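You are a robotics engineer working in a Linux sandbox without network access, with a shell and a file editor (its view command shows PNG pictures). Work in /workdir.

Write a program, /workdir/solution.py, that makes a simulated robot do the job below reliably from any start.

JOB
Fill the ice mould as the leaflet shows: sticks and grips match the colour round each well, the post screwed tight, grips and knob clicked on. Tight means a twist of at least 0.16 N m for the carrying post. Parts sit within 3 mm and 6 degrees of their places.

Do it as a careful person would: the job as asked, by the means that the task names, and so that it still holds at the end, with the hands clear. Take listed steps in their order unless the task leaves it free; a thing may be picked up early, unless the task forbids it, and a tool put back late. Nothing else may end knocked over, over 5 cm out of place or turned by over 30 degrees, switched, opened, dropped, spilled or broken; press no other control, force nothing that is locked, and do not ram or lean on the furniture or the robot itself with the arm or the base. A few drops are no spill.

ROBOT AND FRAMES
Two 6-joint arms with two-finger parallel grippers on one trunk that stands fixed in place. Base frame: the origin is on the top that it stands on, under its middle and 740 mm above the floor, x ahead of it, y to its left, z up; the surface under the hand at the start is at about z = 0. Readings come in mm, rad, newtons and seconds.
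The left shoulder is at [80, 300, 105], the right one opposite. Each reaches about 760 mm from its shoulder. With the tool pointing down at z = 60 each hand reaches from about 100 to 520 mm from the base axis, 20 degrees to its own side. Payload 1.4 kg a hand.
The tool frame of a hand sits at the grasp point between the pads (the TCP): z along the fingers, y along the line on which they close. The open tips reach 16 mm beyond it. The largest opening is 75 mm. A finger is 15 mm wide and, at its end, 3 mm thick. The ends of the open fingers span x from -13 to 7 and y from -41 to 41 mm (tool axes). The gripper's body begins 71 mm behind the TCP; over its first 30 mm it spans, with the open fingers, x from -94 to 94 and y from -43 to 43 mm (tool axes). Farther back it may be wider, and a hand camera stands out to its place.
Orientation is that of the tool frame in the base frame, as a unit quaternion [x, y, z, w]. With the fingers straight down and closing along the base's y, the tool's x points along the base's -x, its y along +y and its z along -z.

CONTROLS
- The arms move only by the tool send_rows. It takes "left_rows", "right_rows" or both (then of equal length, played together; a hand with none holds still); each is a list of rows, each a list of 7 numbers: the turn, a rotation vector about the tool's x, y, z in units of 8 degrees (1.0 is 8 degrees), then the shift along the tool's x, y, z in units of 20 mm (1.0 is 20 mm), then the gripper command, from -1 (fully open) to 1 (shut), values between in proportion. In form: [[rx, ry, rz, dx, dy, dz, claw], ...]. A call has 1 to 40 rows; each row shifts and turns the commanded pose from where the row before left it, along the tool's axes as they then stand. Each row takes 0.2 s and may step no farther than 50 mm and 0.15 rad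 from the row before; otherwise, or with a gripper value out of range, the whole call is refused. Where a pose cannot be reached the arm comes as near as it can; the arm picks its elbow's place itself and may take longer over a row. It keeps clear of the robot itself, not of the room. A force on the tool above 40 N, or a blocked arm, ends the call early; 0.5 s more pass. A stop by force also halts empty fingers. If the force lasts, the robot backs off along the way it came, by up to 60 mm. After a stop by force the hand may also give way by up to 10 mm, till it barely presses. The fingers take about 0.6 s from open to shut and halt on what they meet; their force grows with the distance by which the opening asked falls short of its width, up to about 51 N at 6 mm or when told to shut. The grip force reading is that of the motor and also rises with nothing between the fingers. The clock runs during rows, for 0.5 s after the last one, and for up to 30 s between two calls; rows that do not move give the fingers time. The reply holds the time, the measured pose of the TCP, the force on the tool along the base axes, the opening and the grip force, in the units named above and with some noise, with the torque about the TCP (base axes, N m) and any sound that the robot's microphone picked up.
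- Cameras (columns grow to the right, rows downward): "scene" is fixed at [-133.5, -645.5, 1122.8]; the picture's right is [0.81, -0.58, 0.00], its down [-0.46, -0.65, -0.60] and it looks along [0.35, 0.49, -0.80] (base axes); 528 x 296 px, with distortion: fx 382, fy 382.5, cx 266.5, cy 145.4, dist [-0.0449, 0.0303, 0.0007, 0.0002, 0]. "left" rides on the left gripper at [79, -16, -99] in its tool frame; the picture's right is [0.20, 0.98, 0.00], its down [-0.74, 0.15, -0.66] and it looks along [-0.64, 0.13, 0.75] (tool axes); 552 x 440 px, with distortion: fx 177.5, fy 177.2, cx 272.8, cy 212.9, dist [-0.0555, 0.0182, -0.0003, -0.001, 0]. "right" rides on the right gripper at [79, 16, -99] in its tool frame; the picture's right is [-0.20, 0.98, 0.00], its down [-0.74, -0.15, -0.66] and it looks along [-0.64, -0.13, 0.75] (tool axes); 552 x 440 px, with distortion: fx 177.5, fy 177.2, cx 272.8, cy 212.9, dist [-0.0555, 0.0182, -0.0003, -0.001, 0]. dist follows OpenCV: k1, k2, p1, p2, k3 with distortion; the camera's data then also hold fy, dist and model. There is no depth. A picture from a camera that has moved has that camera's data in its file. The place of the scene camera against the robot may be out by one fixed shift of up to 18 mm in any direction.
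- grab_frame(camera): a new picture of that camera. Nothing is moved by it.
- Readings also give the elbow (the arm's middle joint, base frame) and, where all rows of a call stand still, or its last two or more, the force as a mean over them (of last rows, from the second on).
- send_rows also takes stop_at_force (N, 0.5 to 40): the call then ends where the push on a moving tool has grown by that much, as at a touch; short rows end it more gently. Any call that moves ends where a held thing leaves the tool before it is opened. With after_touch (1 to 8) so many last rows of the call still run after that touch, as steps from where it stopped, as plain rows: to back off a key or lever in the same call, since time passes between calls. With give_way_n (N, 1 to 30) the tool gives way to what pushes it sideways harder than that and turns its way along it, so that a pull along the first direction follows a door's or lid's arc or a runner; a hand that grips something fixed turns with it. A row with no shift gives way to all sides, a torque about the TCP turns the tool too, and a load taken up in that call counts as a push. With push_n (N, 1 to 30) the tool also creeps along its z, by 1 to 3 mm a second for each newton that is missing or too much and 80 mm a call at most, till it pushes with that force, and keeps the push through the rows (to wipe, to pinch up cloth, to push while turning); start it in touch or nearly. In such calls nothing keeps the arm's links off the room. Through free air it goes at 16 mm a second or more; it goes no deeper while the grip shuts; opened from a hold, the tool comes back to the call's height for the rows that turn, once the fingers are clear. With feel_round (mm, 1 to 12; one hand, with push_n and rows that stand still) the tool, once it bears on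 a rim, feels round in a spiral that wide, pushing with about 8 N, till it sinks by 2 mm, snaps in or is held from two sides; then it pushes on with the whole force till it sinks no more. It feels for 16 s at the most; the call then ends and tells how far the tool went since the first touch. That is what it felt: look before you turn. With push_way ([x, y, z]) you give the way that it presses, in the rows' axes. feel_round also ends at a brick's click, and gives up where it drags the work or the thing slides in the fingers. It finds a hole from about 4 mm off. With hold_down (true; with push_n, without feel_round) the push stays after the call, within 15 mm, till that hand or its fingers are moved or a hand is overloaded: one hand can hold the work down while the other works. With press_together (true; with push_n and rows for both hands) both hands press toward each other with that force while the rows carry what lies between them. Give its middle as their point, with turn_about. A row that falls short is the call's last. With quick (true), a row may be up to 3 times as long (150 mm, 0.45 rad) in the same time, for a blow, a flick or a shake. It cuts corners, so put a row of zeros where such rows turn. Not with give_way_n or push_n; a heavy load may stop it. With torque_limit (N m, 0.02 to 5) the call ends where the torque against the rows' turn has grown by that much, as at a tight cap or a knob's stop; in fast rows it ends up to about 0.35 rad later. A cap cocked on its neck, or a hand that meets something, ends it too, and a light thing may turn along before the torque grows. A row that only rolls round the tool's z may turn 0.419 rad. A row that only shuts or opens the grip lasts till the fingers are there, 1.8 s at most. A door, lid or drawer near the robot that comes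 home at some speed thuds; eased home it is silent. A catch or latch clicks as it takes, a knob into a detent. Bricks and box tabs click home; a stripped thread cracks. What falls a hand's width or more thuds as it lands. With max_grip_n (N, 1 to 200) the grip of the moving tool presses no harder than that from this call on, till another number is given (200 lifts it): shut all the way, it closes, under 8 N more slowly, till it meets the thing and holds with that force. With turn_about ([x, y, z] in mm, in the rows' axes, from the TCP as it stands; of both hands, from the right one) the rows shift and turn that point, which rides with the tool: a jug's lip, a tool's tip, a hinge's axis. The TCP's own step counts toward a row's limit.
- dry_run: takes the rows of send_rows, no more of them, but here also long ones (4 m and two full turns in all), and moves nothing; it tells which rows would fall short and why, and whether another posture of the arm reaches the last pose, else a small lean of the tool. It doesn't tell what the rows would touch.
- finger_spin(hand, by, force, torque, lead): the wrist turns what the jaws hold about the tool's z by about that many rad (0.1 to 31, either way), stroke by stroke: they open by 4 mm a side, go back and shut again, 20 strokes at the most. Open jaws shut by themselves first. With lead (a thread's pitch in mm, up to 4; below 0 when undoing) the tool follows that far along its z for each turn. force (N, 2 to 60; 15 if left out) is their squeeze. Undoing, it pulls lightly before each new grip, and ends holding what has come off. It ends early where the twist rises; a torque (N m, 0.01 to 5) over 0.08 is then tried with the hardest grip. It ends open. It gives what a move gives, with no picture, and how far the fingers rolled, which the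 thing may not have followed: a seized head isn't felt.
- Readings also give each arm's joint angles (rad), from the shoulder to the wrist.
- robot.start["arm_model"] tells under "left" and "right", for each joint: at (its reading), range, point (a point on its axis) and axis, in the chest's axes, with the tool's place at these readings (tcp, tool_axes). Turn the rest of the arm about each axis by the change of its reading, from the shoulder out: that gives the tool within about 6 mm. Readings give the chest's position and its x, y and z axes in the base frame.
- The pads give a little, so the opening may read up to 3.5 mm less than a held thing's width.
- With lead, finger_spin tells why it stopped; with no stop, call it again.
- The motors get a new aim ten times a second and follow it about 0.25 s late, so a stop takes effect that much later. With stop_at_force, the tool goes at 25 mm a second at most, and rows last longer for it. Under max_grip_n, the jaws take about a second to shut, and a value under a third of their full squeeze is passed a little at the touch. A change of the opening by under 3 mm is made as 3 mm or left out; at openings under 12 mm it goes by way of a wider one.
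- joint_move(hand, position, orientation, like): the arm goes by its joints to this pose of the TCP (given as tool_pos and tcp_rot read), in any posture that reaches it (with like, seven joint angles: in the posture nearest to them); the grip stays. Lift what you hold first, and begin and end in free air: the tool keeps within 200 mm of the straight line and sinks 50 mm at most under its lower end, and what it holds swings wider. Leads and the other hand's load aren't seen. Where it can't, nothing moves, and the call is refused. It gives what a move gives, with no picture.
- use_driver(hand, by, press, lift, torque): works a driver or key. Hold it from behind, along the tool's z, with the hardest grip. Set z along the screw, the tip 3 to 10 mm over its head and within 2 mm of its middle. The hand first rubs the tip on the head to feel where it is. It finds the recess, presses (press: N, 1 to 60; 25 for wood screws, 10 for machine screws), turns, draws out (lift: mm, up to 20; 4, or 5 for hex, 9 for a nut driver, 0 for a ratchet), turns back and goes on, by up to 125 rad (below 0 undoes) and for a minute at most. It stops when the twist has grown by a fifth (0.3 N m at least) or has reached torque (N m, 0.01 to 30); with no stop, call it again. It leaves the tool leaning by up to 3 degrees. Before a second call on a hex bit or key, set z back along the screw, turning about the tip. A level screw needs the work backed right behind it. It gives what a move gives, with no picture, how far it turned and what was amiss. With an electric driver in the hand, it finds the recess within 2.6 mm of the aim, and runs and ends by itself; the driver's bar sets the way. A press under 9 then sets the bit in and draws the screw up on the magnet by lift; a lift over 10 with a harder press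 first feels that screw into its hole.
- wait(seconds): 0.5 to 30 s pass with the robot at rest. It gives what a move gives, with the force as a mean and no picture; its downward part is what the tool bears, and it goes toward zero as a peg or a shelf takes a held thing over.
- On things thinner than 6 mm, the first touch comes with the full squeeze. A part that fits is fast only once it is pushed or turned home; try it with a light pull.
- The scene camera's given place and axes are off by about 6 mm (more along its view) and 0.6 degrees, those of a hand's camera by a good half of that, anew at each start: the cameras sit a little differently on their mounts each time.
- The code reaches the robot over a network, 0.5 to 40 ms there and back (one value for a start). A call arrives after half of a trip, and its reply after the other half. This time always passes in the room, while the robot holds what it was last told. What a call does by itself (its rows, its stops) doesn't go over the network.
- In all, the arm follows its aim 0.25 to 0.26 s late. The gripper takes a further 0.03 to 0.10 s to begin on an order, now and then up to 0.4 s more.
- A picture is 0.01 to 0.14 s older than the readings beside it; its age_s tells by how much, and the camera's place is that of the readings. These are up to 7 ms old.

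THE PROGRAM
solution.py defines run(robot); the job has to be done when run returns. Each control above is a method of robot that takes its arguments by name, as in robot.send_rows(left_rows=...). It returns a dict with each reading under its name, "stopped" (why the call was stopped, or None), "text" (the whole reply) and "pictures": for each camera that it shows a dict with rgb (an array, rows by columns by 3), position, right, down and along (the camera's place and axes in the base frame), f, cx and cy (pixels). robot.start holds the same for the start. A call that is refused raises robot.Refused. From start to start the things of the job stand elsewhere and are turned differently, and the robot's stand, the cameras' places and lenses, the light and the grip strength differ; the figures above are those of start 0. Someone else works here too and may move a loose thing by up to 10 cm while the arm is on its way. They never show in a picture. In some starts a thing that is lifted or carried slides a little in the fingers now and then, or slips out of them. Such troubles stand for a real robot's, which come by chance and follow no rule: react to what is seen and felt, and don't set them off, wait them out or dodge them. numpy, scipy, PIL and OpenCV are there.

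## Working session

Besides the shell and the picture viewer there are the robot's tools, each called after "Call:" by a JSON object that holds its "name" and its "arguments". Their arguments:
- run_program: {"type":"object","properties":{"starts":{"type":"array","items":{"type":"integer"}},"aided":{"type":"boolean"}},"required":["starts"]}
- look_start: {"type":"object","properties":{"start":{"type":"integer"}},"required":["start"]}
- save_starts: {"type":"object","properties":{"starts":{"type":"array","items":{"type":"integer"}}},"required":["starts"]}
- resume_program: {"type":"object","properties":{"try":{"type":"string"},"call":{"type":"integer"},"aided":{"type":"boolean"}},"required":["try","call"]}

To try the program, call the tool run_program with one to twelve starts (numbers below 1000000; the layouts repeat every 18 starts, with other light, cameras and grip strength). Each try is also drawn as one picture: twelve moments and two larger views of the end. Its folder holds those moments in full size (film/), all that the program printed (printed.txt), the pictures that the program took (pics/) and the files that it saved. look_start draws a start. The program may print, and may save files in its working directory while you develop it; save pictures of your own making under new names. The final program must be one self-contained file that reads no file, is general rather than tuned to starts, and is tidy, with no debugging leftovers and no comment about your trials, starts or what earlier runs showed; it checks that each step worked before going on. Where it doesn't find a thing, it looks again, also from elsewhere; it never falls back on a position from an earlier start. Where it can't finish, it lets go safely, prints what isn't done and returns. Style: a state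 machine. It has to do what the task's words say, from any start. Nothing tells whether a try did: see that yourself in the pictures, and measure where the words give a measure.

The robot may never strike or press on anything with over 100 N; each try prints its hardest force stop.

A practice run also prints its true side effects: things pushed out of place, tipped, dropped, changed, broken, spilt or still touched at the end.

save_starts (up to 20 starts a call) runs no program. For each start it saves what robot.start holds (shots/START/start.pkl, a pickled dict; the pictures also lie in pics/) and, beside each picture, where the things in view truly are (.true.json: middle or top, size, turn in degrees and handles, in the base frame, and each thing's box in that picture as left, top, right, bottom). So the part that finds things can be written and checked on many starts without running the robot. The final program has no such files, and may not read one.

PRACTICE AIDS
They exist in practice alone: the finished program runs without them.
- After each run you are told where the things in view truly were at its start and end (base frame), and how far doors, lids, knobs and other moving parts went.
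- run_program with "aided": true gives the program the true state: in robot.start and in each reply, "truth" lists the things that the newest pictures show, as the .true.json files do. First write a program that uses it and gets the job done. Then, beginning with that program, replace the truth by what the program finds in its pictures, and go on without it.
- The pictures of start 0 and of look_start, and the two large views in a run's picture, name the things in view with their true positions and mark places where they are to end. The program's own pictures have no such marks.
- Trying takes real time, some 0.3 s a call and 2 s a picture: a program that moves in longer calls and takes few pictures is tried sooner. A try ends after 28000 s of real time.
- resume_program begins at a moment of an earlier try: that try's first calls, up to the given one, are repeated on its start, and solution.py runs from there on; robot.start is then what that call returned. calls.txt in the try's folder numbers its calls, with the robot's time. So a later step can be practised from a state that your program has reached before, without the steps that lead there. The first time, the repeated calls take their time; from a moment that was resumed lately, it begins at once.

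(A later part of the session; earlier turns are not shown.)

Call:
{"name": "run_program", "arguments": {"starts": [0,1,2,3,4,5,8,11,13,14], "aided": true}}

```text
start 0: the program ran to its end; ended at 578 s after 366 calls; force stops 0; side effects: none; picture: runs/019_start0/film.png
truly, at the start (base frame, mm): freezer block middle [353.0, -12.0, 22.0], turned -84.0 degrees; mould tube middle [262.0, 335.0, 29.0], turned -90.0 degrees; cucumber stick middle [397.0, 185.0, 34.0], turned -90.0 degrees; mould tube middle [262.0, 260.0, 29.0], turned -90.0 degrees; carrot stick middle [397.0, 335.0, 34.0], turned -90.0 degrees; mould tube middle [262.0, 185.0, 29.0], turned -90.0 degrees; beetroot stick middle [457.0, 260.0, 34.0], turned -90.0 degrees; mould tube middle [322.0, 335.0, 29.0], turned -90.0 degrees; cucumber stick middle [457.0, 335.0, 34.0], turned -90.0 degrees; mould tube middle [322.0, 260.0, 29.0], turned -90.0 degrees; carrot stick middle [457.0, 185.0, 34.0], turned -90.0 degrees; mould tube middle [322.0, 185.0, 29.0], turned -90.0 degrees; beetroot stick middle [397.0, 260.0, 34.0], turned -90.0 degrees; carrying post middle [444.0, -209.0, 61.0], turned -90.0 degrees; carrying knob middle [443.0, -304.0, 20.0], turned -90.0 degrees; green grip middle [323.0, -258.0, 29.0], turned -90.0 degrees
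truly, at the end (base frame, mm): freezer block middle [353.0, -12.0, 22.0], turned -84.0 degrees; mould tube middle [287.0, 288.0, 21.0], turned -22.0 degrees; cucumber stick middle [391.0, 214.0, 21.0], turned 151.0 degrees; mould tube middle [360.0, -75.0, 35.0], turned -142.0 degrees; carrot stick middle [376.0, 360.0, 23.0], turned 13.0 degrees; mould tube middle [405.0, 26.0, 35.0], turned -169.0 degrees; beetroot stick middle [457.0, 260.0, 34.0], turned -90.0 degrees; mould tube middle [302.0, -49.0, 35.0], turned -94.0 degrees; cucumber stick middle [358.0, -75.0, 44.0], turned -118.0 degrees; mould tube middle [346.0, 52.0, 35.0], turned -129.0 degrees; carrot stick middle [457.0, 185.0, 34.0], turned -90.0 degrees; mould tube middle [295.0, 14.0, 35.0], turned -117.0 degrees; beetroot stick middle [410.0, 283.0, 21.0], turned -13.0 degrees; carrying post middle [353.0, -12.0, 85.0], turned -54.0 degrees; carrying knob middle [443.0, -304.0, 20.0], turned -90.0 degrees; green grip middle [323.0, -258.0, 29.0], turned -90.0 degrees
ALIGN: the tube can't be made out in the hand
ALIGN: the tube can't be made out in the hand
PICK: the green stick isn't where it was
PICK: the green stick isn't where it was
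SURVEY: not found: purple stick, green stick
PICK: the purple stick isn't where it was
SURVEY: not found: green stick
SURVEY: not found: green stick
real 1279 s, cpu 45 s, 366 calls, sim 578 s

start 1: the program ran to its end; ended at 276 s after 137 calls; force stops 0; side effects: none; picture: runs/019_start1/film.png
truly, at the start (base frame, mm): freezer block middle [288.0, -51.0, 22.0], turned -96.0 degrees; mould tube middle [162.0, 285.0, 29.0], turned -90.0 degrees; cucumber stick middle [297.0, 135.0, 34.0], turned -90.0 degrees; mould tube middle [162.0, 210.0, 29.0], turned -90.0 degrees; carrot stick middle [297.0, 285.0, 34.0], turned -90.0 degrees; mould tube middle [162.0, 135.0, 29.0], turned -90.0 degrees; beetroot stick middle [357.0, 210.0, 34.0], turned -90.0 degrees; mould tube middle [222.0, 285.0, 29.0], turned -90.0 degrees; cucumber stick middle [357.0, 285.0, 34.0], turned -90.0 degrees; mould tube middle [222.0, 210.0, 29.0], turned -90.0 degrees; carrot stick middle [357.0, 135.0, 34.0], turned -90.0 degrees; mould tube middle [222.0, 135.0, 29.0], turned -90.0 degrees; beetroot stick middle [297.0, 210.0, 34.0], turned -90.0 degrees; carrying post middle [351.0, -287.0, 61.0], turned -93.0 degrees; carrying knob middle [346.0, -382.0, 20.0], turned -93.0 degrees; green grip middle [228.0, -331.0, 29.0], turned -93.0 degrees
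truly, at the end (base frame, mm): freezer block middle [288.0, -51.0, 22.0], turned -96.0 degrees; mould tube middle [162.0, 285.0, 29.0], turned -90.0 degrees; cucumber stick middle [297.0, 135.0, 34.0], turned -90.0 degrees; mould tube middle [162.0, 210.0, 29.0], turned -90.0 degrees; carrot stick middle [297.0, 285.0, 34.0], turned -90.0 degrees; mould tube middle [162.0, 135.0, 29.0], turned -90.0 degrees; beetroot stick middle [357.0, 210.0, 34.0], turned -90.0 degrees; mould tube middle [222.0, 285.0, 29.0], turned -90.0 degrees; cucumber stick middle [357.0, 285.0, 34.0], turned -90.0 degrees; mould tube middle [222.0, 210.0, 29.0], turned -90.0 degrees; carrot stick middle [357.0, 135.0, 34.0], turned -90.0 degrees; mould tube middle [222.0, 135.0, 29.0], turned -90.0 degrees; beetroot stick middle [297.0, 210.0, 34.0], turned -90.0 degrees; carrying post middle [301.0, -273.0, 34.0], turned -104.0 degrees; carrying knob middle [346.0, -382.0, 20.0], turned -93.0 degrees; green grip middle [228.0, -331.0, 29.0], turned -93.0 degrees
SURVEY: not found: post, tube, purple grip, green grip, orange grip, knob
PICK: the right arm was held up: stopped in row 5 (right hand): the held thing left the tool; the commanded pose is now the measured one
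SURVEY: not found: post
SURVEY: not found: post
SURVEY: not found: post
SURVEY: not found: post
SURVEY: not found: post
SURVEY: not found: post
real 493 s, cpu 48 s, 137 calls, sim 276 s

start 2: the program ran to its end; ended at 582 s after 406 calls; force stops 0; side effects: none; picture: runs/019_start2/film.png
truly, at the start (base frame, mm): freezer block middle [255.0, -143.0, 22.0], turned -86.0 degrees; mould tube middle [162.0, 185.0, 29.0], turned -90.0 degrees; cucumber stick middle [297.0, 35.0, 34.0], turned -90.0 degrees; mould tube middle [162.0, 110.0, 29.0], turned -90.0 degrees; carrot stick middle [297.0, 185.0, 34.0], turned -90.0 degrees; mould tube middle [162.0, 35.0, 29.0], turned -90.0 degrees; beetroot stick middle [357.0, 110.0, 34.0], turned -90.0 degrees; mould tube middle [222.0, 185.0, 29.0], turned -90.0 degrees; cucumber stick middle [357.0, 185.0, 34.0], turned -90.0 degrees; mould tube middle [222.0, 110.0, 29.0], turned -90.0 degrees; carrot stick middle [357.0, 35.0, 34.0], turned -90.0 degrees; mould tube middle [222.0, 35.0, 29.0], turned -90.0 degrees; beetroot stick middle [297.0, 110.0, 34.0], turned -90.0 degrees; carrying post middle [345.0, -384.0, 61.0], turned -92.0 degrees; carrying knob middle [342.0, -479.0, 20.0], turned -92.0 degrees; green grip middle [224.0, -430.0, 29.0], turned -92.0 degrees
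truly, at the end (base frame, mm): freezer block middle [255.0, -143.0, 22.0], turned -86.0 degrees; mould tube middle [203.0, -179.0, 35.0], turned -126.0 degrees; cucumber stick middle [323.0, 23.0, 21.0], turned -129.0 degrees; mould tube middle [308.0, -107.0, 35.0], turned -165.0 degrees; carrot stick middle [292.0, 209.0, 23.0], turned -176.0 degrees; mould tube middle [329.0, 95.0, 22.0], turned -6.0 degrees; beetroot stick middle [357.0, 110.0, 34.0], turned -90.0 degrees; mould tube middle [313.0, -171.0, 35.0], turned 161.0 degrees; cucumber stick middle [326.0, 114.0, 20.0], turned -169.0 degrees; mould tube middle [198.0, -115.0, 35.0], turned -60.0 degrees; carrot stick middle [379.0, 83.0, 15.0], turned 92.0 degrees; mould tube middle [251.0, -80.0, 35.0], turned -121.0 degrees; beetroot stick middle [297.0, 110.0, 34.0], turned -89.0 degrees; carrying post middle [255.0, -143.0, 85.0], turned -26.0 degrees; carrying knob middle [342.0, -479.0, 20.0], turned -92.0 degrees; green grip middle [224.0, -430.0, 29.0], turned -92.0 degrees
PICK: the orange stick isn't where it was
PICK: the orange stick isn't where it was
SURVEY: not found: orange stick, green stick
SURVEY: not found: orange stick, green stick
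PICK: the orange stick isn't where it was
PICK: the orange stick isn't where it was
PICK: the orange stick isn't where it was
SURVEY: not found: orange stick, green stick
real 1370 s, cpu 67 s, 406 calls, sim 582 s

start 3: the program ran to its end; ended at 341 s after 193 calls; force stops 0; side effects: im tube0 is still touched; picture: runs/019_start3/film.png
truly, at the start (base frame, mm): freezer block middle [374.0, 10.0, 22.0], turned -96.0 degrees; mould tube middle [262.0, 335.0, 29.0], turned -90.0 degrees; cucumber stick middle [397.0, 185.0, 34.0], turned -90.0 degrees; mould tube middle [262.0, 260.0, 29.0], turned -90.0 degrees; carrot stick middle [397.0, 335.0, 34.0], turned -90.0 degrees; mould tube middle [262.0, 185.0, 29.0], turned -90.0 degrees; beetroot stick middle [457.0, 260.0, 34.0], turned -90.0 degrees; mould tube middle [322.0, 335.0, 29.0], turned -90.0 degrees; cucumber stick middle [457.0, 335.0, 34.0], turned -90.0 degrees; mould tube middle [322.0, 260.0, 29.0], turned -90.0 degrees; carrot stick middle [457.0, 185.0, 34.0], turned -90.0 degrees; mould tube middle [322.0, 185.0, 29.0], turned -90.0 degrees; beetroot stick middle [397.0, 260.0, 34.0], turned -90.0 degrees; carrying post middle [438.0, -240.0, 61.0], turned -96.0 degrees; carrying knob middle [429.0, -335.0, 20.0], turned -96.0 degrees; green grip middle [314.0, -278.0, 29.0], turned -96.0 degrees
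truly, at the end (base frame, mm): freezer block middle [374.0, 10.0, 22.0], turned -96.0 degrees; mould tube middle [292.0, 335.0, 34.0], turned -109.0 degrees; cucumber stick middle [387.0, 211.0, 21.0], turned 152.0 degrees; mould tube middle [262.0, 260.0, 29.0], turned -90.0 degrees; carrot stick middle [397.0, 335.0, 34.0], turned -90.0 degrees; mould tube middle [262.0, 185.0, 29.0], turned -90.0 degrees; beetroot stick middle [457.0, 260.0, 34.0], turned -90.0 degrees; mould tube middle [253.0, 304.0, 21.0], turned 54.0 degrees; cucumber stick middle [457.0, 335.0, 34.0], turned -90.0 degrees; mould tube middle [322.0, 260.0, 29.0], turned -90.0 degrees; carrot stick middle [457.0, 185.0, 34.0], turned -90.0 degrees; mould tube middle [322.0, 185.0, 29.0], turned -90.0 degrees; beetroot stick middle [391.0, 287.0, 21.0], turned 148.0 degrees; carrying post middle [374.0, 10.0, 85.0], turned -51.0 degrees; carrying knob middle [429.0, -335.0, 20.0], turned -96.0 degrees; green grip middle [314.0, -278.0, 29.0], turned -96.0 degrees
ALIGN: the tube can't be made out in the hand
ALIGN: the tube can't be made out in the hand
ALIGN: the tube can't be made out in the hand
SET_DOWN: the tube can't be made out in the hand
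SET_DOWN: the tube can't be made out in the hand
SET_DOWN: the tube can't be made out in the hand
SET_DOWN: the tube can't be made out in the hand
SET_DOWN: the tube can't be made out in the hand
real 692 s, cpu 12 s, 193 calls, sim 341 s

start 4: the program ran to its end; ended at 441 s after 301 calls; force stops 0; side effects: im tube1 is still touched; picture: runs/019_start4/film.png
truly, at the start (base frame, mm): freezer block middle [371.0, -97.0, 22.0], turned -92.0 degrees; mould tube middle [266.0, 254.0, 29.0], turned -95.0 degrees; cucumber stick middle [389.0, 94.0, 34.0], turned -95.0 degrees; mould tube middle [261.0, 179.0, 29.0], turned -95.0 degrees; carrot stick middle [401.0, 243.0, 34.0], turned -95.0 degrees; mould tube middle [255.0, 104.0, 29.0], turned -95.0 degrees; beetroot stick middle [455.0, 164.0, 34.0], turned -95.0 degrees; mould tube middle [326.0, 249.0, 29.0], turned -95.0 degrees; cucumber stick middle [461.0, 239.0, 34.0], turned -95.0 degrees; mould tube middle [320.0, 174.0, 29.0], turned -95.0 degrees; carrot stick middle [449.0, 89.0, 34.0], turned -95.0 degrees; mould tube middle [314.0, 100.0, 29.0], turned -95.0 degrees; beetroot stick middle [395.0, 169.0, 34.0], turned -95.0 degrees; carrying post middle [439.0, -337.0, 61.0], turned -92.0 degrees; carrying knob middle [435.0, -432.0, 20.0], turned -92.0 degrees; green grip middle [317.0, -382.0, 29.0], turned -92.0 degrees
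truly, at the end (base frame, mm): freezer block middle [371.0, -97.0, 22.0], turned -92.0 degrees; mould tube middle [369.0, -160.0, 35.0], turned -117.0 degrees; mould tube middle [421.0, -71.0, 54.0], turned 173.0 degrees; carrot stick middle [401.0, 243.0, 34.0], turned -95.0 degrees; mould tube middle [426.0, -130.0, 35.0], turned -168.0 degrees; beetroot stick middle [455.0, 164.0, 34.0], turned -95.0 degrees; mould tube middle [356.0, 240.0, 29.0], turned -93.0 degrees; cucumber stick middle [461.0, 239.0, 34.0], turned -95.0 degrees; mould tube middle [315.0, 100.0, 29.0], turned -95.0 degrees; carrying post middle [371.0, -97.0, 85.0], turned -64.0 degrees; carrying knob middle [435.0, -432.0, 20.0], turned -92.0 degrees; green grip middle [317.0, -382.0, 29.0], turned -92.0 degrees; orange grip middle [254.0, -455.0, 29.0], turned -92.0 degrees; purple grip middle [260.0, -305.0, 29.0], turned -92.0 degrees; green grip middle [257.0, -380.0, 29.0], turned -92.0 degrees; orange grip middle [320.0, -307.0, 29.0], turned -92.0 degrees
PICK: the right arm was held up: stopped in row 5 (right hand): the held thing left the tool; the commanded pose is now the measured one
ALIGN: the tube can't be brought over its place
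ALIGN: the tube can't be made out in the hand
SET_DOWN: the tube can't be made out in the hand
CARRY: the left arm didn't get to its place
ALIGN: the tube can't be brought over its place
ALIGN: the tube can't be brought over its place
ALIGN: the tube can't be brought over its place
real 969 s, cpu 21 s, 301 calls, sim 441 s

start 5: the program ran to its end; ended at 670 s after 479 calls; force stops 0; side effects: im stick1 is still touched; picture: runs/019_start5/film.png
truly, at the start (base frame, mm): freezer block middle [373.0, -7.0, 22.0], turned -98.0 degrees; mould tube middle [259.0, 368.0, 29.0], turned -94.0 degrees; cucumber stick middle [383.0, 208.0, 34.0], turned -94.0 degrees; mould tube middle [254.0, 293.0, 29.0], turned -94.0 degrees; carrot stick middle [394.0, 358.0, 34.0], turned -94.0 degrees; mould tube middle [248.0, 219.0, 29.0], turned -94.0 degrees; beetroot stick middle [448.0, 279.0, 34.0], turned -94.0 degrees; mould tube middle [319.0, 364.0, 29.0], turned -94.0 degrees; cucumber stick middle [454.0, 353.0, 34.0], turned -94.0 degrees; mould tube middle [314.0, 289.0, 29.0], turned -94.0 degrees; carrot stick middle [443.0, 204.0, 34.0], turned -94.0 degrees; mould tube middle [308.0, 214.0, 29.0], turned -94.0 degrees; beetroot stick middle [388.0, 283.0, 34.0], turned -94.0 degrees; carrying post middle [423.0, -226.0, 61.0], turned -91.0 degrees; carrying knob middle [420.0, -321.0, 20.0], turned -91.0 degrees; green grip middle [301.0, -273.0, 29.0], turned -91.0 degrees
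truly, at the end (base frame, mm): freezer block middle [310.0, 33.0, 22.0], turned -97.0 degrees; mould tube middle [368.0, 58.0, 35.0], turned -115.0 degrees; cucumber stick middle [383.0, 208.0, 34.0], turned -94.0 degrees; mould tube middle [361.0, -6.0, 35.0], turned -116.0 degrees; carrot stick middle [355.0, 1.0, 99.0], turned -141.0 degrees; mould tube middle [302.0, -30.0, 35.0], turned -152.0 degrees; beetroot stick middle [448.0, 279.0, 34.0], turned -94.0 degrees; mould tube middle [258.0, 71.0, 35.0], turned -147.0 degrees; cucumber stick middle [454.0, 353.0, 34.0], turned -94.0 degrees; mould tube middle [251.0, 8.0, 35.0], turned 130.0 degrees; carrot stick middle [443.0, 204.0, 34.0], turned -94.0 degrees; mould tube middle [317.0, 97.0, 35.0], turned -28.0 degrees; beetroot stick middle [388.0, 283.0, 34.0], turned -94.0 degrees; carrying post middle [310.0, 33.0, 85.0], turned -49.0 degrees; carrying knob middle [420.0, -321.0, 20.0], turned -91.0 degrees; green grip middle [301.0, -273.0, 29.0], turned -91.0 degrees
SCREW: the right arm was held up: out of reach
ALIGN: the orange stick can't be brought over its place
ALIGN: the orange stick can't be brought over its place
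ALIGN: the orange stick can't be brought over its place
LOWER: the orange stick doesn't go in
ALIGN: the orange stick can't be brought over its place
ALIGN: the orange stick can't be brought over its place
ALIGN: the orange stick can't be brought over its place
real 1643 s, cpu 27 s, 479 calls, sim 670 s

start 8: the program ran to its end; ended at 910 s after 788 calls; force stops 0; side effects: im grip2 is still touched; picture: runs/019_start8/film.png
truly, at the start (base frame, mm): freezer block middle [393.0, -128.0, 22.0], turned -89.0 degrees; mould tube middle [262.0, 185.0, 29.0], turned -90.0 degrees; cucumber stick middle [397.0, 35.0, 34.0], turned -90.0 degrees; mould tube middle [262.0, 110.0, 29.0], turned -90.0 degrees; carrot stick middle [397.0, 185.0, 34.0], turned -90.0 degrees; mould tube middle [262.0, 35.0, 29.0], turned -90.0 degrees; beetroot stick middle [457.0, 110.0, 34.0], turned -90.0 degrees; mould tube middle [322.0, 185.0, 29.0], turned -90.0 degrees; cucumber stick middle [457.0, 185.0, 34.0], turned -90.0 degrees; mould tube middle [322.0, 110.0, 29.0], turned -90.0 degrees; carrot stick middle [457.0, 35.0, 34.0], turned -90.0 degrees; mould tube middle [322.0, 35.0, 29.0], turned -90.0 degrees; beetroot stick middle [397.0, 110.0, 34.0], turned -90.0 degrees; carrying post middle [442.0, -358.0, 61.0], turned -86.0 degrees; carrying knob middle [448.0, -453.0, 20.0], turned -86.0 degrees; green grip middle [325.0, -416.0, 29.0], turned -86.0 degrees
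truly, at the end (base frame, mm): freezer block middle [393.0, -128.0, 22.0], turned -89.0 degrees; mould tube middle [449.0, -95.0, 35.0], turned -168.0 degrees; cucumber stick middle [397.0, -193.0, 44.0], turned -118.0 degrees; mould tube middle [339.0, -161.0, 35.0], turned -52.0 degrees; carrot stick middle [338.0, -99.0, 44.0], turned -127.0 degrees; mould tube middle [449.0, -159.0, 35.0], turned -150.0 degrees; beetroot stick middle [339.0, -162.0, 44.0], turned -123.0 degrees; mould tube middle [392.0, -64.0, 35.0], turned -148.0 degrees; cucumber stick middle [394.0, -64.0, 44.0], turned -122.0 degrees; mould tube middle [338.0, -98.0, 35.0], turned -89.0 degrees; carrot stick middle [451.0, -158.0, 44.0], turned -143.0 degrees; mould tube middle [394.0, -192.0, 35.0], turned -73.0 degrees; beetroot stick middle [446.0, -95.0, 44.0], turned -115.0 degrees; carrying post middle [393.0, -128.0, 85.0], turned -50.0 degrees; carrying knob middle [448.0, -453.0, 20.0], turned -86.0 degrees; green grip middle [326.0, -416.0, 29.0], turned -86.0 degrees
PICK: the orange stick isn't where it was
LOWER: the purple grip doesn't go on
LOWER: the purple grip doesn't go on
LOWER: the purple grip doesn't go on
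LOWER: the purple grip doesn't go on
LOWER: the purple grip doesn't go on
LOWER: the purple grip doesn't go on
LOWER: the purple grip doesn't go on
real 2573 s, cpu 44 s, 788 calls, sim 910 s

start 11: the program ran to its end; ended at 343 s after 176 calls; force stops 0; side effects: im tube1 is still touched; picture: runs/019_start11/film.png
truly, at the start (base frame, mm): freezer block middle [313.0, -59.0, 22.0], turned -84.0 degrees; mould tube middle [212.0, 285.0, 29.0], turned -90.0 degrees; cucumber stick middle [347.0, 135.0, 34.0], turned -90.0 degrees; mould tube middle [212.0, 210.0, 29.0], turned -90.0 degrees; carrot stick middle [347.0, 285.0, 34.0], turned -90.0 degrees; mould tube middle [212.0, 135.0, 29.0], turned -90.0 degrees; beetroot stick middle [407.0, 210.0, 34.0], turned -90.0 degrees; mould tube middle [272.0, 285.0, 29.0], turned -90.0 degrees; cucumber stick middle [407.0, 285.0, 34.0], turned -90.0 degrees; mould tube middle [272.0, 210.0, 29.0], turned -90.0 degrees; carrot stick middle [407.0, 135.0, 34.0], turned -90.0 degrees; mould tube middle [272.0, 135.0, 29.0], turned -90.0 degrees; beetroot stick middle [347.0, 210.0, 34.0], turned -90.0 degrees; carrying post middle [391.0, -266.0, 61.0], turned -89.0 degrees; carrying knob middle [393.0, -361.0, 20.0], turned -89.0 degrees; green grip middle [272.0, -318.0, 29.0], turned -89.0 degrees
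truly, at the end (base frame, mm): freezer block middle [313.0, -59.0, 22.0], turned -84.0 degrees; mould tube middle [320.0, -122.0, 35.0], turned 180.0 degrees; cucumber stick middle [347.0, 135.0, 34.0], turned -90.0 degrees; mould tube middle [366.0, -98.0, 86.0], turned 163.0 degrees; carrot stick middle [347.0, 285.0, 34.0], turned -90.0 degrees; mould tube middle [212.0, 135.0, 29.0], turned -90.0 degrees; beetroot stick middle [407.0, 210.0, 34.0], turned -90.0 degrees; mould tube middle [272.0, 285.0, 29.0], turned -90.0 degrees; cucumber stick middle [407.0, 285.0, 34.0], turned -90.0 degrees; mould tube middle [272.0, 210.0, 29.0], turned -90.0 degrees; carrot stick middle [407.0, 135.0, 34.0], turned -90.0 degrees; mould tube middle [272.0, 135.0, 29.0], turned -90.0 degrees; beetroot stick middle [347.0, 210.0, 34.0], turned -90.0 degrees; carrying post middle [313.0, -59.0, 85.0], turned -42.0 degrees; carrying knob middle [393.0, -361.0, 20.0], turned -89.0 degrees; green grip middle [272.0, -318.0, 29.0], turned -89.0 degrees
ALIGN: the tube can't be made out in the hand
ALIGN: the tube can't be made out in the hand
SET_DOWN: the left arm was held up: out of reach
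ALIGN: the tube can't be made out in the hand
ALIGN: the tube can't be made out in the hand
ALIGN: the tube can't be made out in the hand
ALIGN: the tube can't be made out in the hand
ALIGN: the tube can't be made out in the hand
real 767 s, cpu 14 s, 176 calls, sim 344 s

start 13: the program ran to its end; ended at 900 s after 750 calls; force stops 0; side effects: im knob is still touched; picture: runs/019_start13/film.png
truly, at the start (base frame, mm): freezer block middle [295.0, -44.0, 22.0], turned -95.0 degrees; mould tube middle [212.0, 285.0, 29.0], turned -90.0 degrees; cucumber stick middle [347.0, 135.0, 34.0], turned -90.0 degrees; mould tube middle [212.0, 210.0, 29.0], turned -90.0 degrees; carrot stick middle [347.0, 285.0, 34.0], turned -90.0 degrees; mould tube middle [212.0, 135.0, 29.0], turned -90.0 degrees; beetroot stick middle [407.0, 210.0, 34.0], turned -90.0 degrees; mould tube middle [272.0, 285.0, 29.0], turned -90.0 degrees; cucumber stick middle [407.0, 285.0, 34.0], turned -90.0 degrees; mould tube middle [272.0, 210.0, 29.0], turned -90.0 degrees; carrot stick middle [407.0, 135.0, 34.0], turned -90.0 degrees; mould tube middle [272.0, 135.0, 29.0], turned -90.0 degrees; beetroot stick middle [347.0, 210.0, 34.0], turned -90.0 degrees; carrying post middle [400.0, -259.0, 61.0], turned -95.0 degrees; carrying knob middle [391.0, -354.0, 20.0], turned -95.0 degrees; green grip middle [276.0, -297.0, 29.0], turned -95.0 degrees
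truly, at the end (base frame, mm): freezer block middle [295.0, -44.0, 22.0], turned -96.0 degrees; mould tube middle [348.0, -80.0, 35.0], turned -166.0 degrees; cucumber stick middle [290.0, -106.0, 44.0], turned -132.0 degrees; mould tube middle [290.0, -107.0, 35.0], turned -148.0 degrees; carrot stick middle [347.0, -83.0, 44.0], turned 166.0 degrees; mould tube middle [238.0, -70.0, 35.0], turned 138.0 degrees; beetroot stick middle [238.0, -68.0, 44.0], turned -85.0 degrees; mould tube middle [353.0, -18.0, 35.0], turned -91.0 degrees; cucumber stick middle [302.0, 19.0, 44.0], turned -37.0 degrees; mould tube middle [302.0, 20.0, 35.0], turned -27.0 degrees; carrot stick middle [242.0, -7.0, 44.0], turned -56.0 degrees; mould tube middle [243.0, -6.0, 35.0], turned -90.0 degrees; beetroot stick middle [356.0, -19.0, 44.0], turned -123.0 degrees; carrying post middle [295.0, -44.0, 85.0], turned -48.0 degrees; carrying knob middle [311.0, -31.0, 166.0], turned -38.0 degrees; green grip middle [290.0, -107.0, 76.0], turned -43.0 degrees
PICK: the tube isn't where it was
CARRY: the right arm didn't get to its place
ALIGN: the knob can't be made out in the hand
LOWER: the knob doesn't go on
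LOWER: the knob doesn't go on
LOWER: the knob doesn't go on
CLICK: the right arm was held up: stopped in row 3 (right hand): the arm was blocked; the commanded pose is now the measured one
LOWER: the knob doesn't go on
real 2305 s, cpu 44 s, 750 calls, sim 900 s

start 14: the program ran to its end; ended at 333 s after 184 calls; force stops 0; side effects: im tube0 is still touched; im tube0 does not stay where it was left; picture: runs/019_start14/film.png
truly, at the start (base frame, mm): freezer block middle [369.0, -148.0, 22.0], turned -91.0 degrees; mould tube middle [262.0, 185.0, 29.0], turned -90.0 degrees; cucumber stick middle [397.0, 35.0, 34.0], turned -90.0 degrees; mould tube middle [262.0, 110.0, 29.0], turned -90.0 degrees; carrot stick middle [397.0, 185.0, 34.0], turned -90.0 degrees; mould tube middle [262.0, 35.0, 29.0], turned -90.0 degrees; beetroot stick middle [457.0, 110.0, 34.0], turned -90.0 degrees; mould tube middle [322.0, 185.0, 29.0], turned -90.0 degrees; cucumber stick middle [457.0, 185.0, 34.0], turned -90.0 degrees; mould tube middle [322.0, 110.0, 29.0], turned -90.0 degrees; carrot stick middle [457.0, 35.0, 34.0], turned -90.0 degrees; mould tube middle [322.0, 35.0, 29.0], turned -90.0 degrees; beetroot stick middle [397.0, 110.0, 34.0], turned -90.0 degrees; carrying post middle [429.0, -398.0, 61.0], turned -97.0 degrees; carrying knob middle [417.0, -492.0, 20.0], turned -97.0 degrees; green grip middle [303.0, -433.0, 29.0], turned -97.0 degrees
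truly, at the end (base frame, mm): freezer block middle [369.0, -148.0, 22.0], turned -91.0 degrees; mould tube middle [430.0, -130.0, 77.0], turned -147.0 degrees; cucumber stick middle [397.0, 35.0, 34.0], turned -90.0 degrees; mould tube middle [262.0, 110.0, 29.0], turned -90.0 degrees; carrot stick middle [397.0, 185.0, 34.0], turned -90.0 degrees; mould tube middle [423.0, -182.0, 35.0], turned -149.0 degrees; beetroot stick middle [457.0, 110.0, 34.0], turned -90.0 degrees; mould tube middle [322.0, 185.0, 29.0], turned -90.0 degrees; mould tube middle [322.0, 110.0, 29.0], turned -90.0 degrees; mould tube middle [367.0, -213.0, 35.0], turned -46.0 degrees; beetroot stick middle [397.0, 110.0, 34.0], turned -90.0 degrees; carrying post middle [369.0, -148.0, 85.0], turned -57.0 degrees; carrying knob middle [417.0, -492.0, 20.0], turned -97.0 degrees; green grip middle [303.0, -433.0, 29.0], turned -97.0 degrees; orange grip middle [235.0, -500.0, 29.0], turned -97.0 degrees; purple grip middle [253.0, -351.0, 29.0], turned -97.0 degrees
PICK: the tube can't be made out in the hand
ALIGN: the tube can't be made out in the hand
ALIGN: the tube can't be made out in the hand
ALIGN: the tube can't be made out in the hand
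ALIGN: the tube can't be made out in the hand
ALIGN: the tube can't be made out in the hand
ALIGN: the tube can't be made out in the hand
ALIGN: the tube can't be made out in the hand
real 676 s, cpu 14 s, 184 calls, sim 333 s
```

```bash
cd /workdir; grep -n "" runs/019_start3/log.txt | sed -n '/PICK left/,$p' | cut -d: -f2- | cut -c1-165 | head -48
```

```text
#137 t=291 PICK left tube at [253.78 336.3    5.67] -> Site(kind='tube', well=5) merit 16 lean 14
      fit[pick] tube shown 1.00 agreed 0.97 moved [-0.04  0.47  0.33]
      fit[pick] tube shown 1.00 agreed 0.96 moved [ 0.12 -0.21 -0.24]
      #142 jaws (0,) gap 32.2 moved [ 0.15  0.04 -0.14] F [-1.3 -0.9  5.4] T [0.04 0.17 0.07]
      #143 follow* err [-0.63  0.06  1.09] rot 6 F [ 0.5 -0.5 -4.3] T [ 0.05 -0.12 -0.01] gap 32.2
      fit[fit] tube shown 0.58 agreed 0.94 moved [ 0.32  0.3  -0.42]
      load [ 6.37  0.26 44.68] [-0.23 -0.   -0.97]
#144 t=299 CARRY 
#145 t=304 ALIGN 
      fit[fit] tube shown 0.58 agreed 0.20 moved [-0.74  0.29  0.98]
      fit[fit] tube shown 0.51 agreed 0.17 moved [ 12.88 -12.12   1.84]
ALIGN: the tube can't be made out in the hand
#146 t=304 RECOVER 
      #147 follow* err [ 0.61 -0.88  3.42] rot 16 F [-10.2   9.   -4.5] T [-0.06 -0.11  0.  ] gap 32.2
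#147 t=305 CARRY 
      #148 follow err [ -0.56   0.43 -11.72] rot 21 F [ 12.3 -11.4   4.3] T [0.13 0.06 0.14] gap 32.2
#148 t=307 ALIGN 
      fit[fit] tube shown 0.58 agreed 0.29 moved [ 0.7  -0.46  0.28]
      fit[fit] tube shown 0.57 agreed 0.24 moved [-0.72  0.5   7.39]
ALIGN: the tube can't be made out in the hand
#149 t=307 RECOVER 
      #150 follow* err [-0.65  0.42  3.32] rot 11 F [-9.6  8.6 -4. ] T [-0.03 -0.14  0.03] gap 32.2
#150 t=309 CARRY 
      #151 follow err [-1.93  1.83 -6.83] rot 19 F [ 8.9 -8.8  2.1] T [0.1  0.12 0.04] gap 32.2
#151 t=310 ALIGN 
      fit[fit] tube shown 0.59 agreed 0.21 moved [-1.72  1.08 -0.91]
      fit[fit] tube shown 0.60 agreed 0.27 moved [-9.27  8.22  4.66]
ALIGN: the tube can't be made out in the hand
#152 t=310 RECOVER 
      #153 follow* err [ 11.71 -10.78   2.96] rot 66 F [-7.4  6.6 -3.8] T [-0.34 -0.4  -0.02] gap 32.2
#153 t=312 CARRY 
      #154 follow err [-1.33  1.44 -7.93] rot 19 F [ 12.9 -10.8   3.9] T [ 0.1   0.12 -0.01] gap 32.2
#154 t=314 ALIGN 
      fit[fit] tube shown 0.59 agreed 0.21 moved [-1.55  1.18 -0.37]
      fit[fit] tube shown 0.63 agreed 0.33 moved [-10.2    9.48   5.34]
      #155 sight dblock [ 0.03 -0.75  0.66] tilt [ 3. -4.] offset [-6.09 16.25 16.9 ] true-seen [10.63 -9.81 -6.35] tilt 1
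#155 t=314 CARRY 
      #156 follow err [ 0.63  1.03 -5.68] rot 15 F [13.8 -5.8  1.7] T [ 0.08 -0.08  0.07] gap 32.2
#156 t=318 ALIGN 
      fit[fit] tube shown 0.64 agreed 0.16 moved [-0.59 -0.01 -0.6 ]
      fit[fit] tube shown 0.62 agreed 0.46 moved [ -7.38 -14.65  -1.92]
      #157 sight dblock [-0.06  0.48  0.59] tilt [1. 2.] offset [-12.16  -9.63  11.68] true-seen [ 8.57 14.21 -7.33] tilt 32
#157 t=318 CARRY 
      #158 follow err [-2.41  1.11 -3.71] rot 17 F [ 9.  -6.7  2.5] T [ 0.02  0.14 -0.12] gap 32.2
#158 t=322 ALIGN 
      fit[fit] tube shown 0.62 agreed 0.29 moved [-2.24  1.66 -0.48]
      fit[fit] tube shown 0.62 agreed 0.47 moved [-24.47  21.36  26.74]
      #159 sight dblock [0.73 0.04 0.6 ] tilt [ 1. -3.] offset [-16.23  32.67  42.36] true-seen [ 23.63 -19.57 -23.9 ] tilt 6
```

```bash
cd /workdir && ls && wc -l src/*.py
```

```text
__pycache__
c1.py
c10.py
c11.py
c12.py
c13.py
c2.py
c3.py
c4.py
c5.py
c6.py
c7.py
c8.py
c9.py
c9g.py
cal8.pkl
d1.py
d10.py
d2.py
d3.py
d4.py
d5.py
d6.py
d7.py
d8.py
d9.py
devlib.py
e1.py
e10.py
e11.py
e12.py
e13.py
e2.py
e3.py
e4.py
e5.py
e6.py
e7.py
e8.py
e9.py
ed.py
f1.py
fing.pkl
g1.py
g2.py
g3.py
g4.py
g5.py
g6.py
g7.py
g8.py
g9.py
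k1.py
k2.py
k3.py
k4.py
kin.py
kin0.py
lib.py
m1.py
m2.py
mk.sh
mock.py
mont.py
off.py
pics
poses5.pkl
poses7.pkl
runs
s1.py
s2.py
shots
show.py
solution.py
src
src_v0
start0
view
vis0.py
whole.py
x_cal.py
x_han.py
  147 src/a_geom.py
  171 src/b_vision.py
  267 src/c_parts.py
   70 src/d_hand.py
  242 src/e_arm.py
  186 src/f_plan.py
  161 src/g_table.py
  433 src/t_task.py
  112 src/z_dev.py
 1789 total
```

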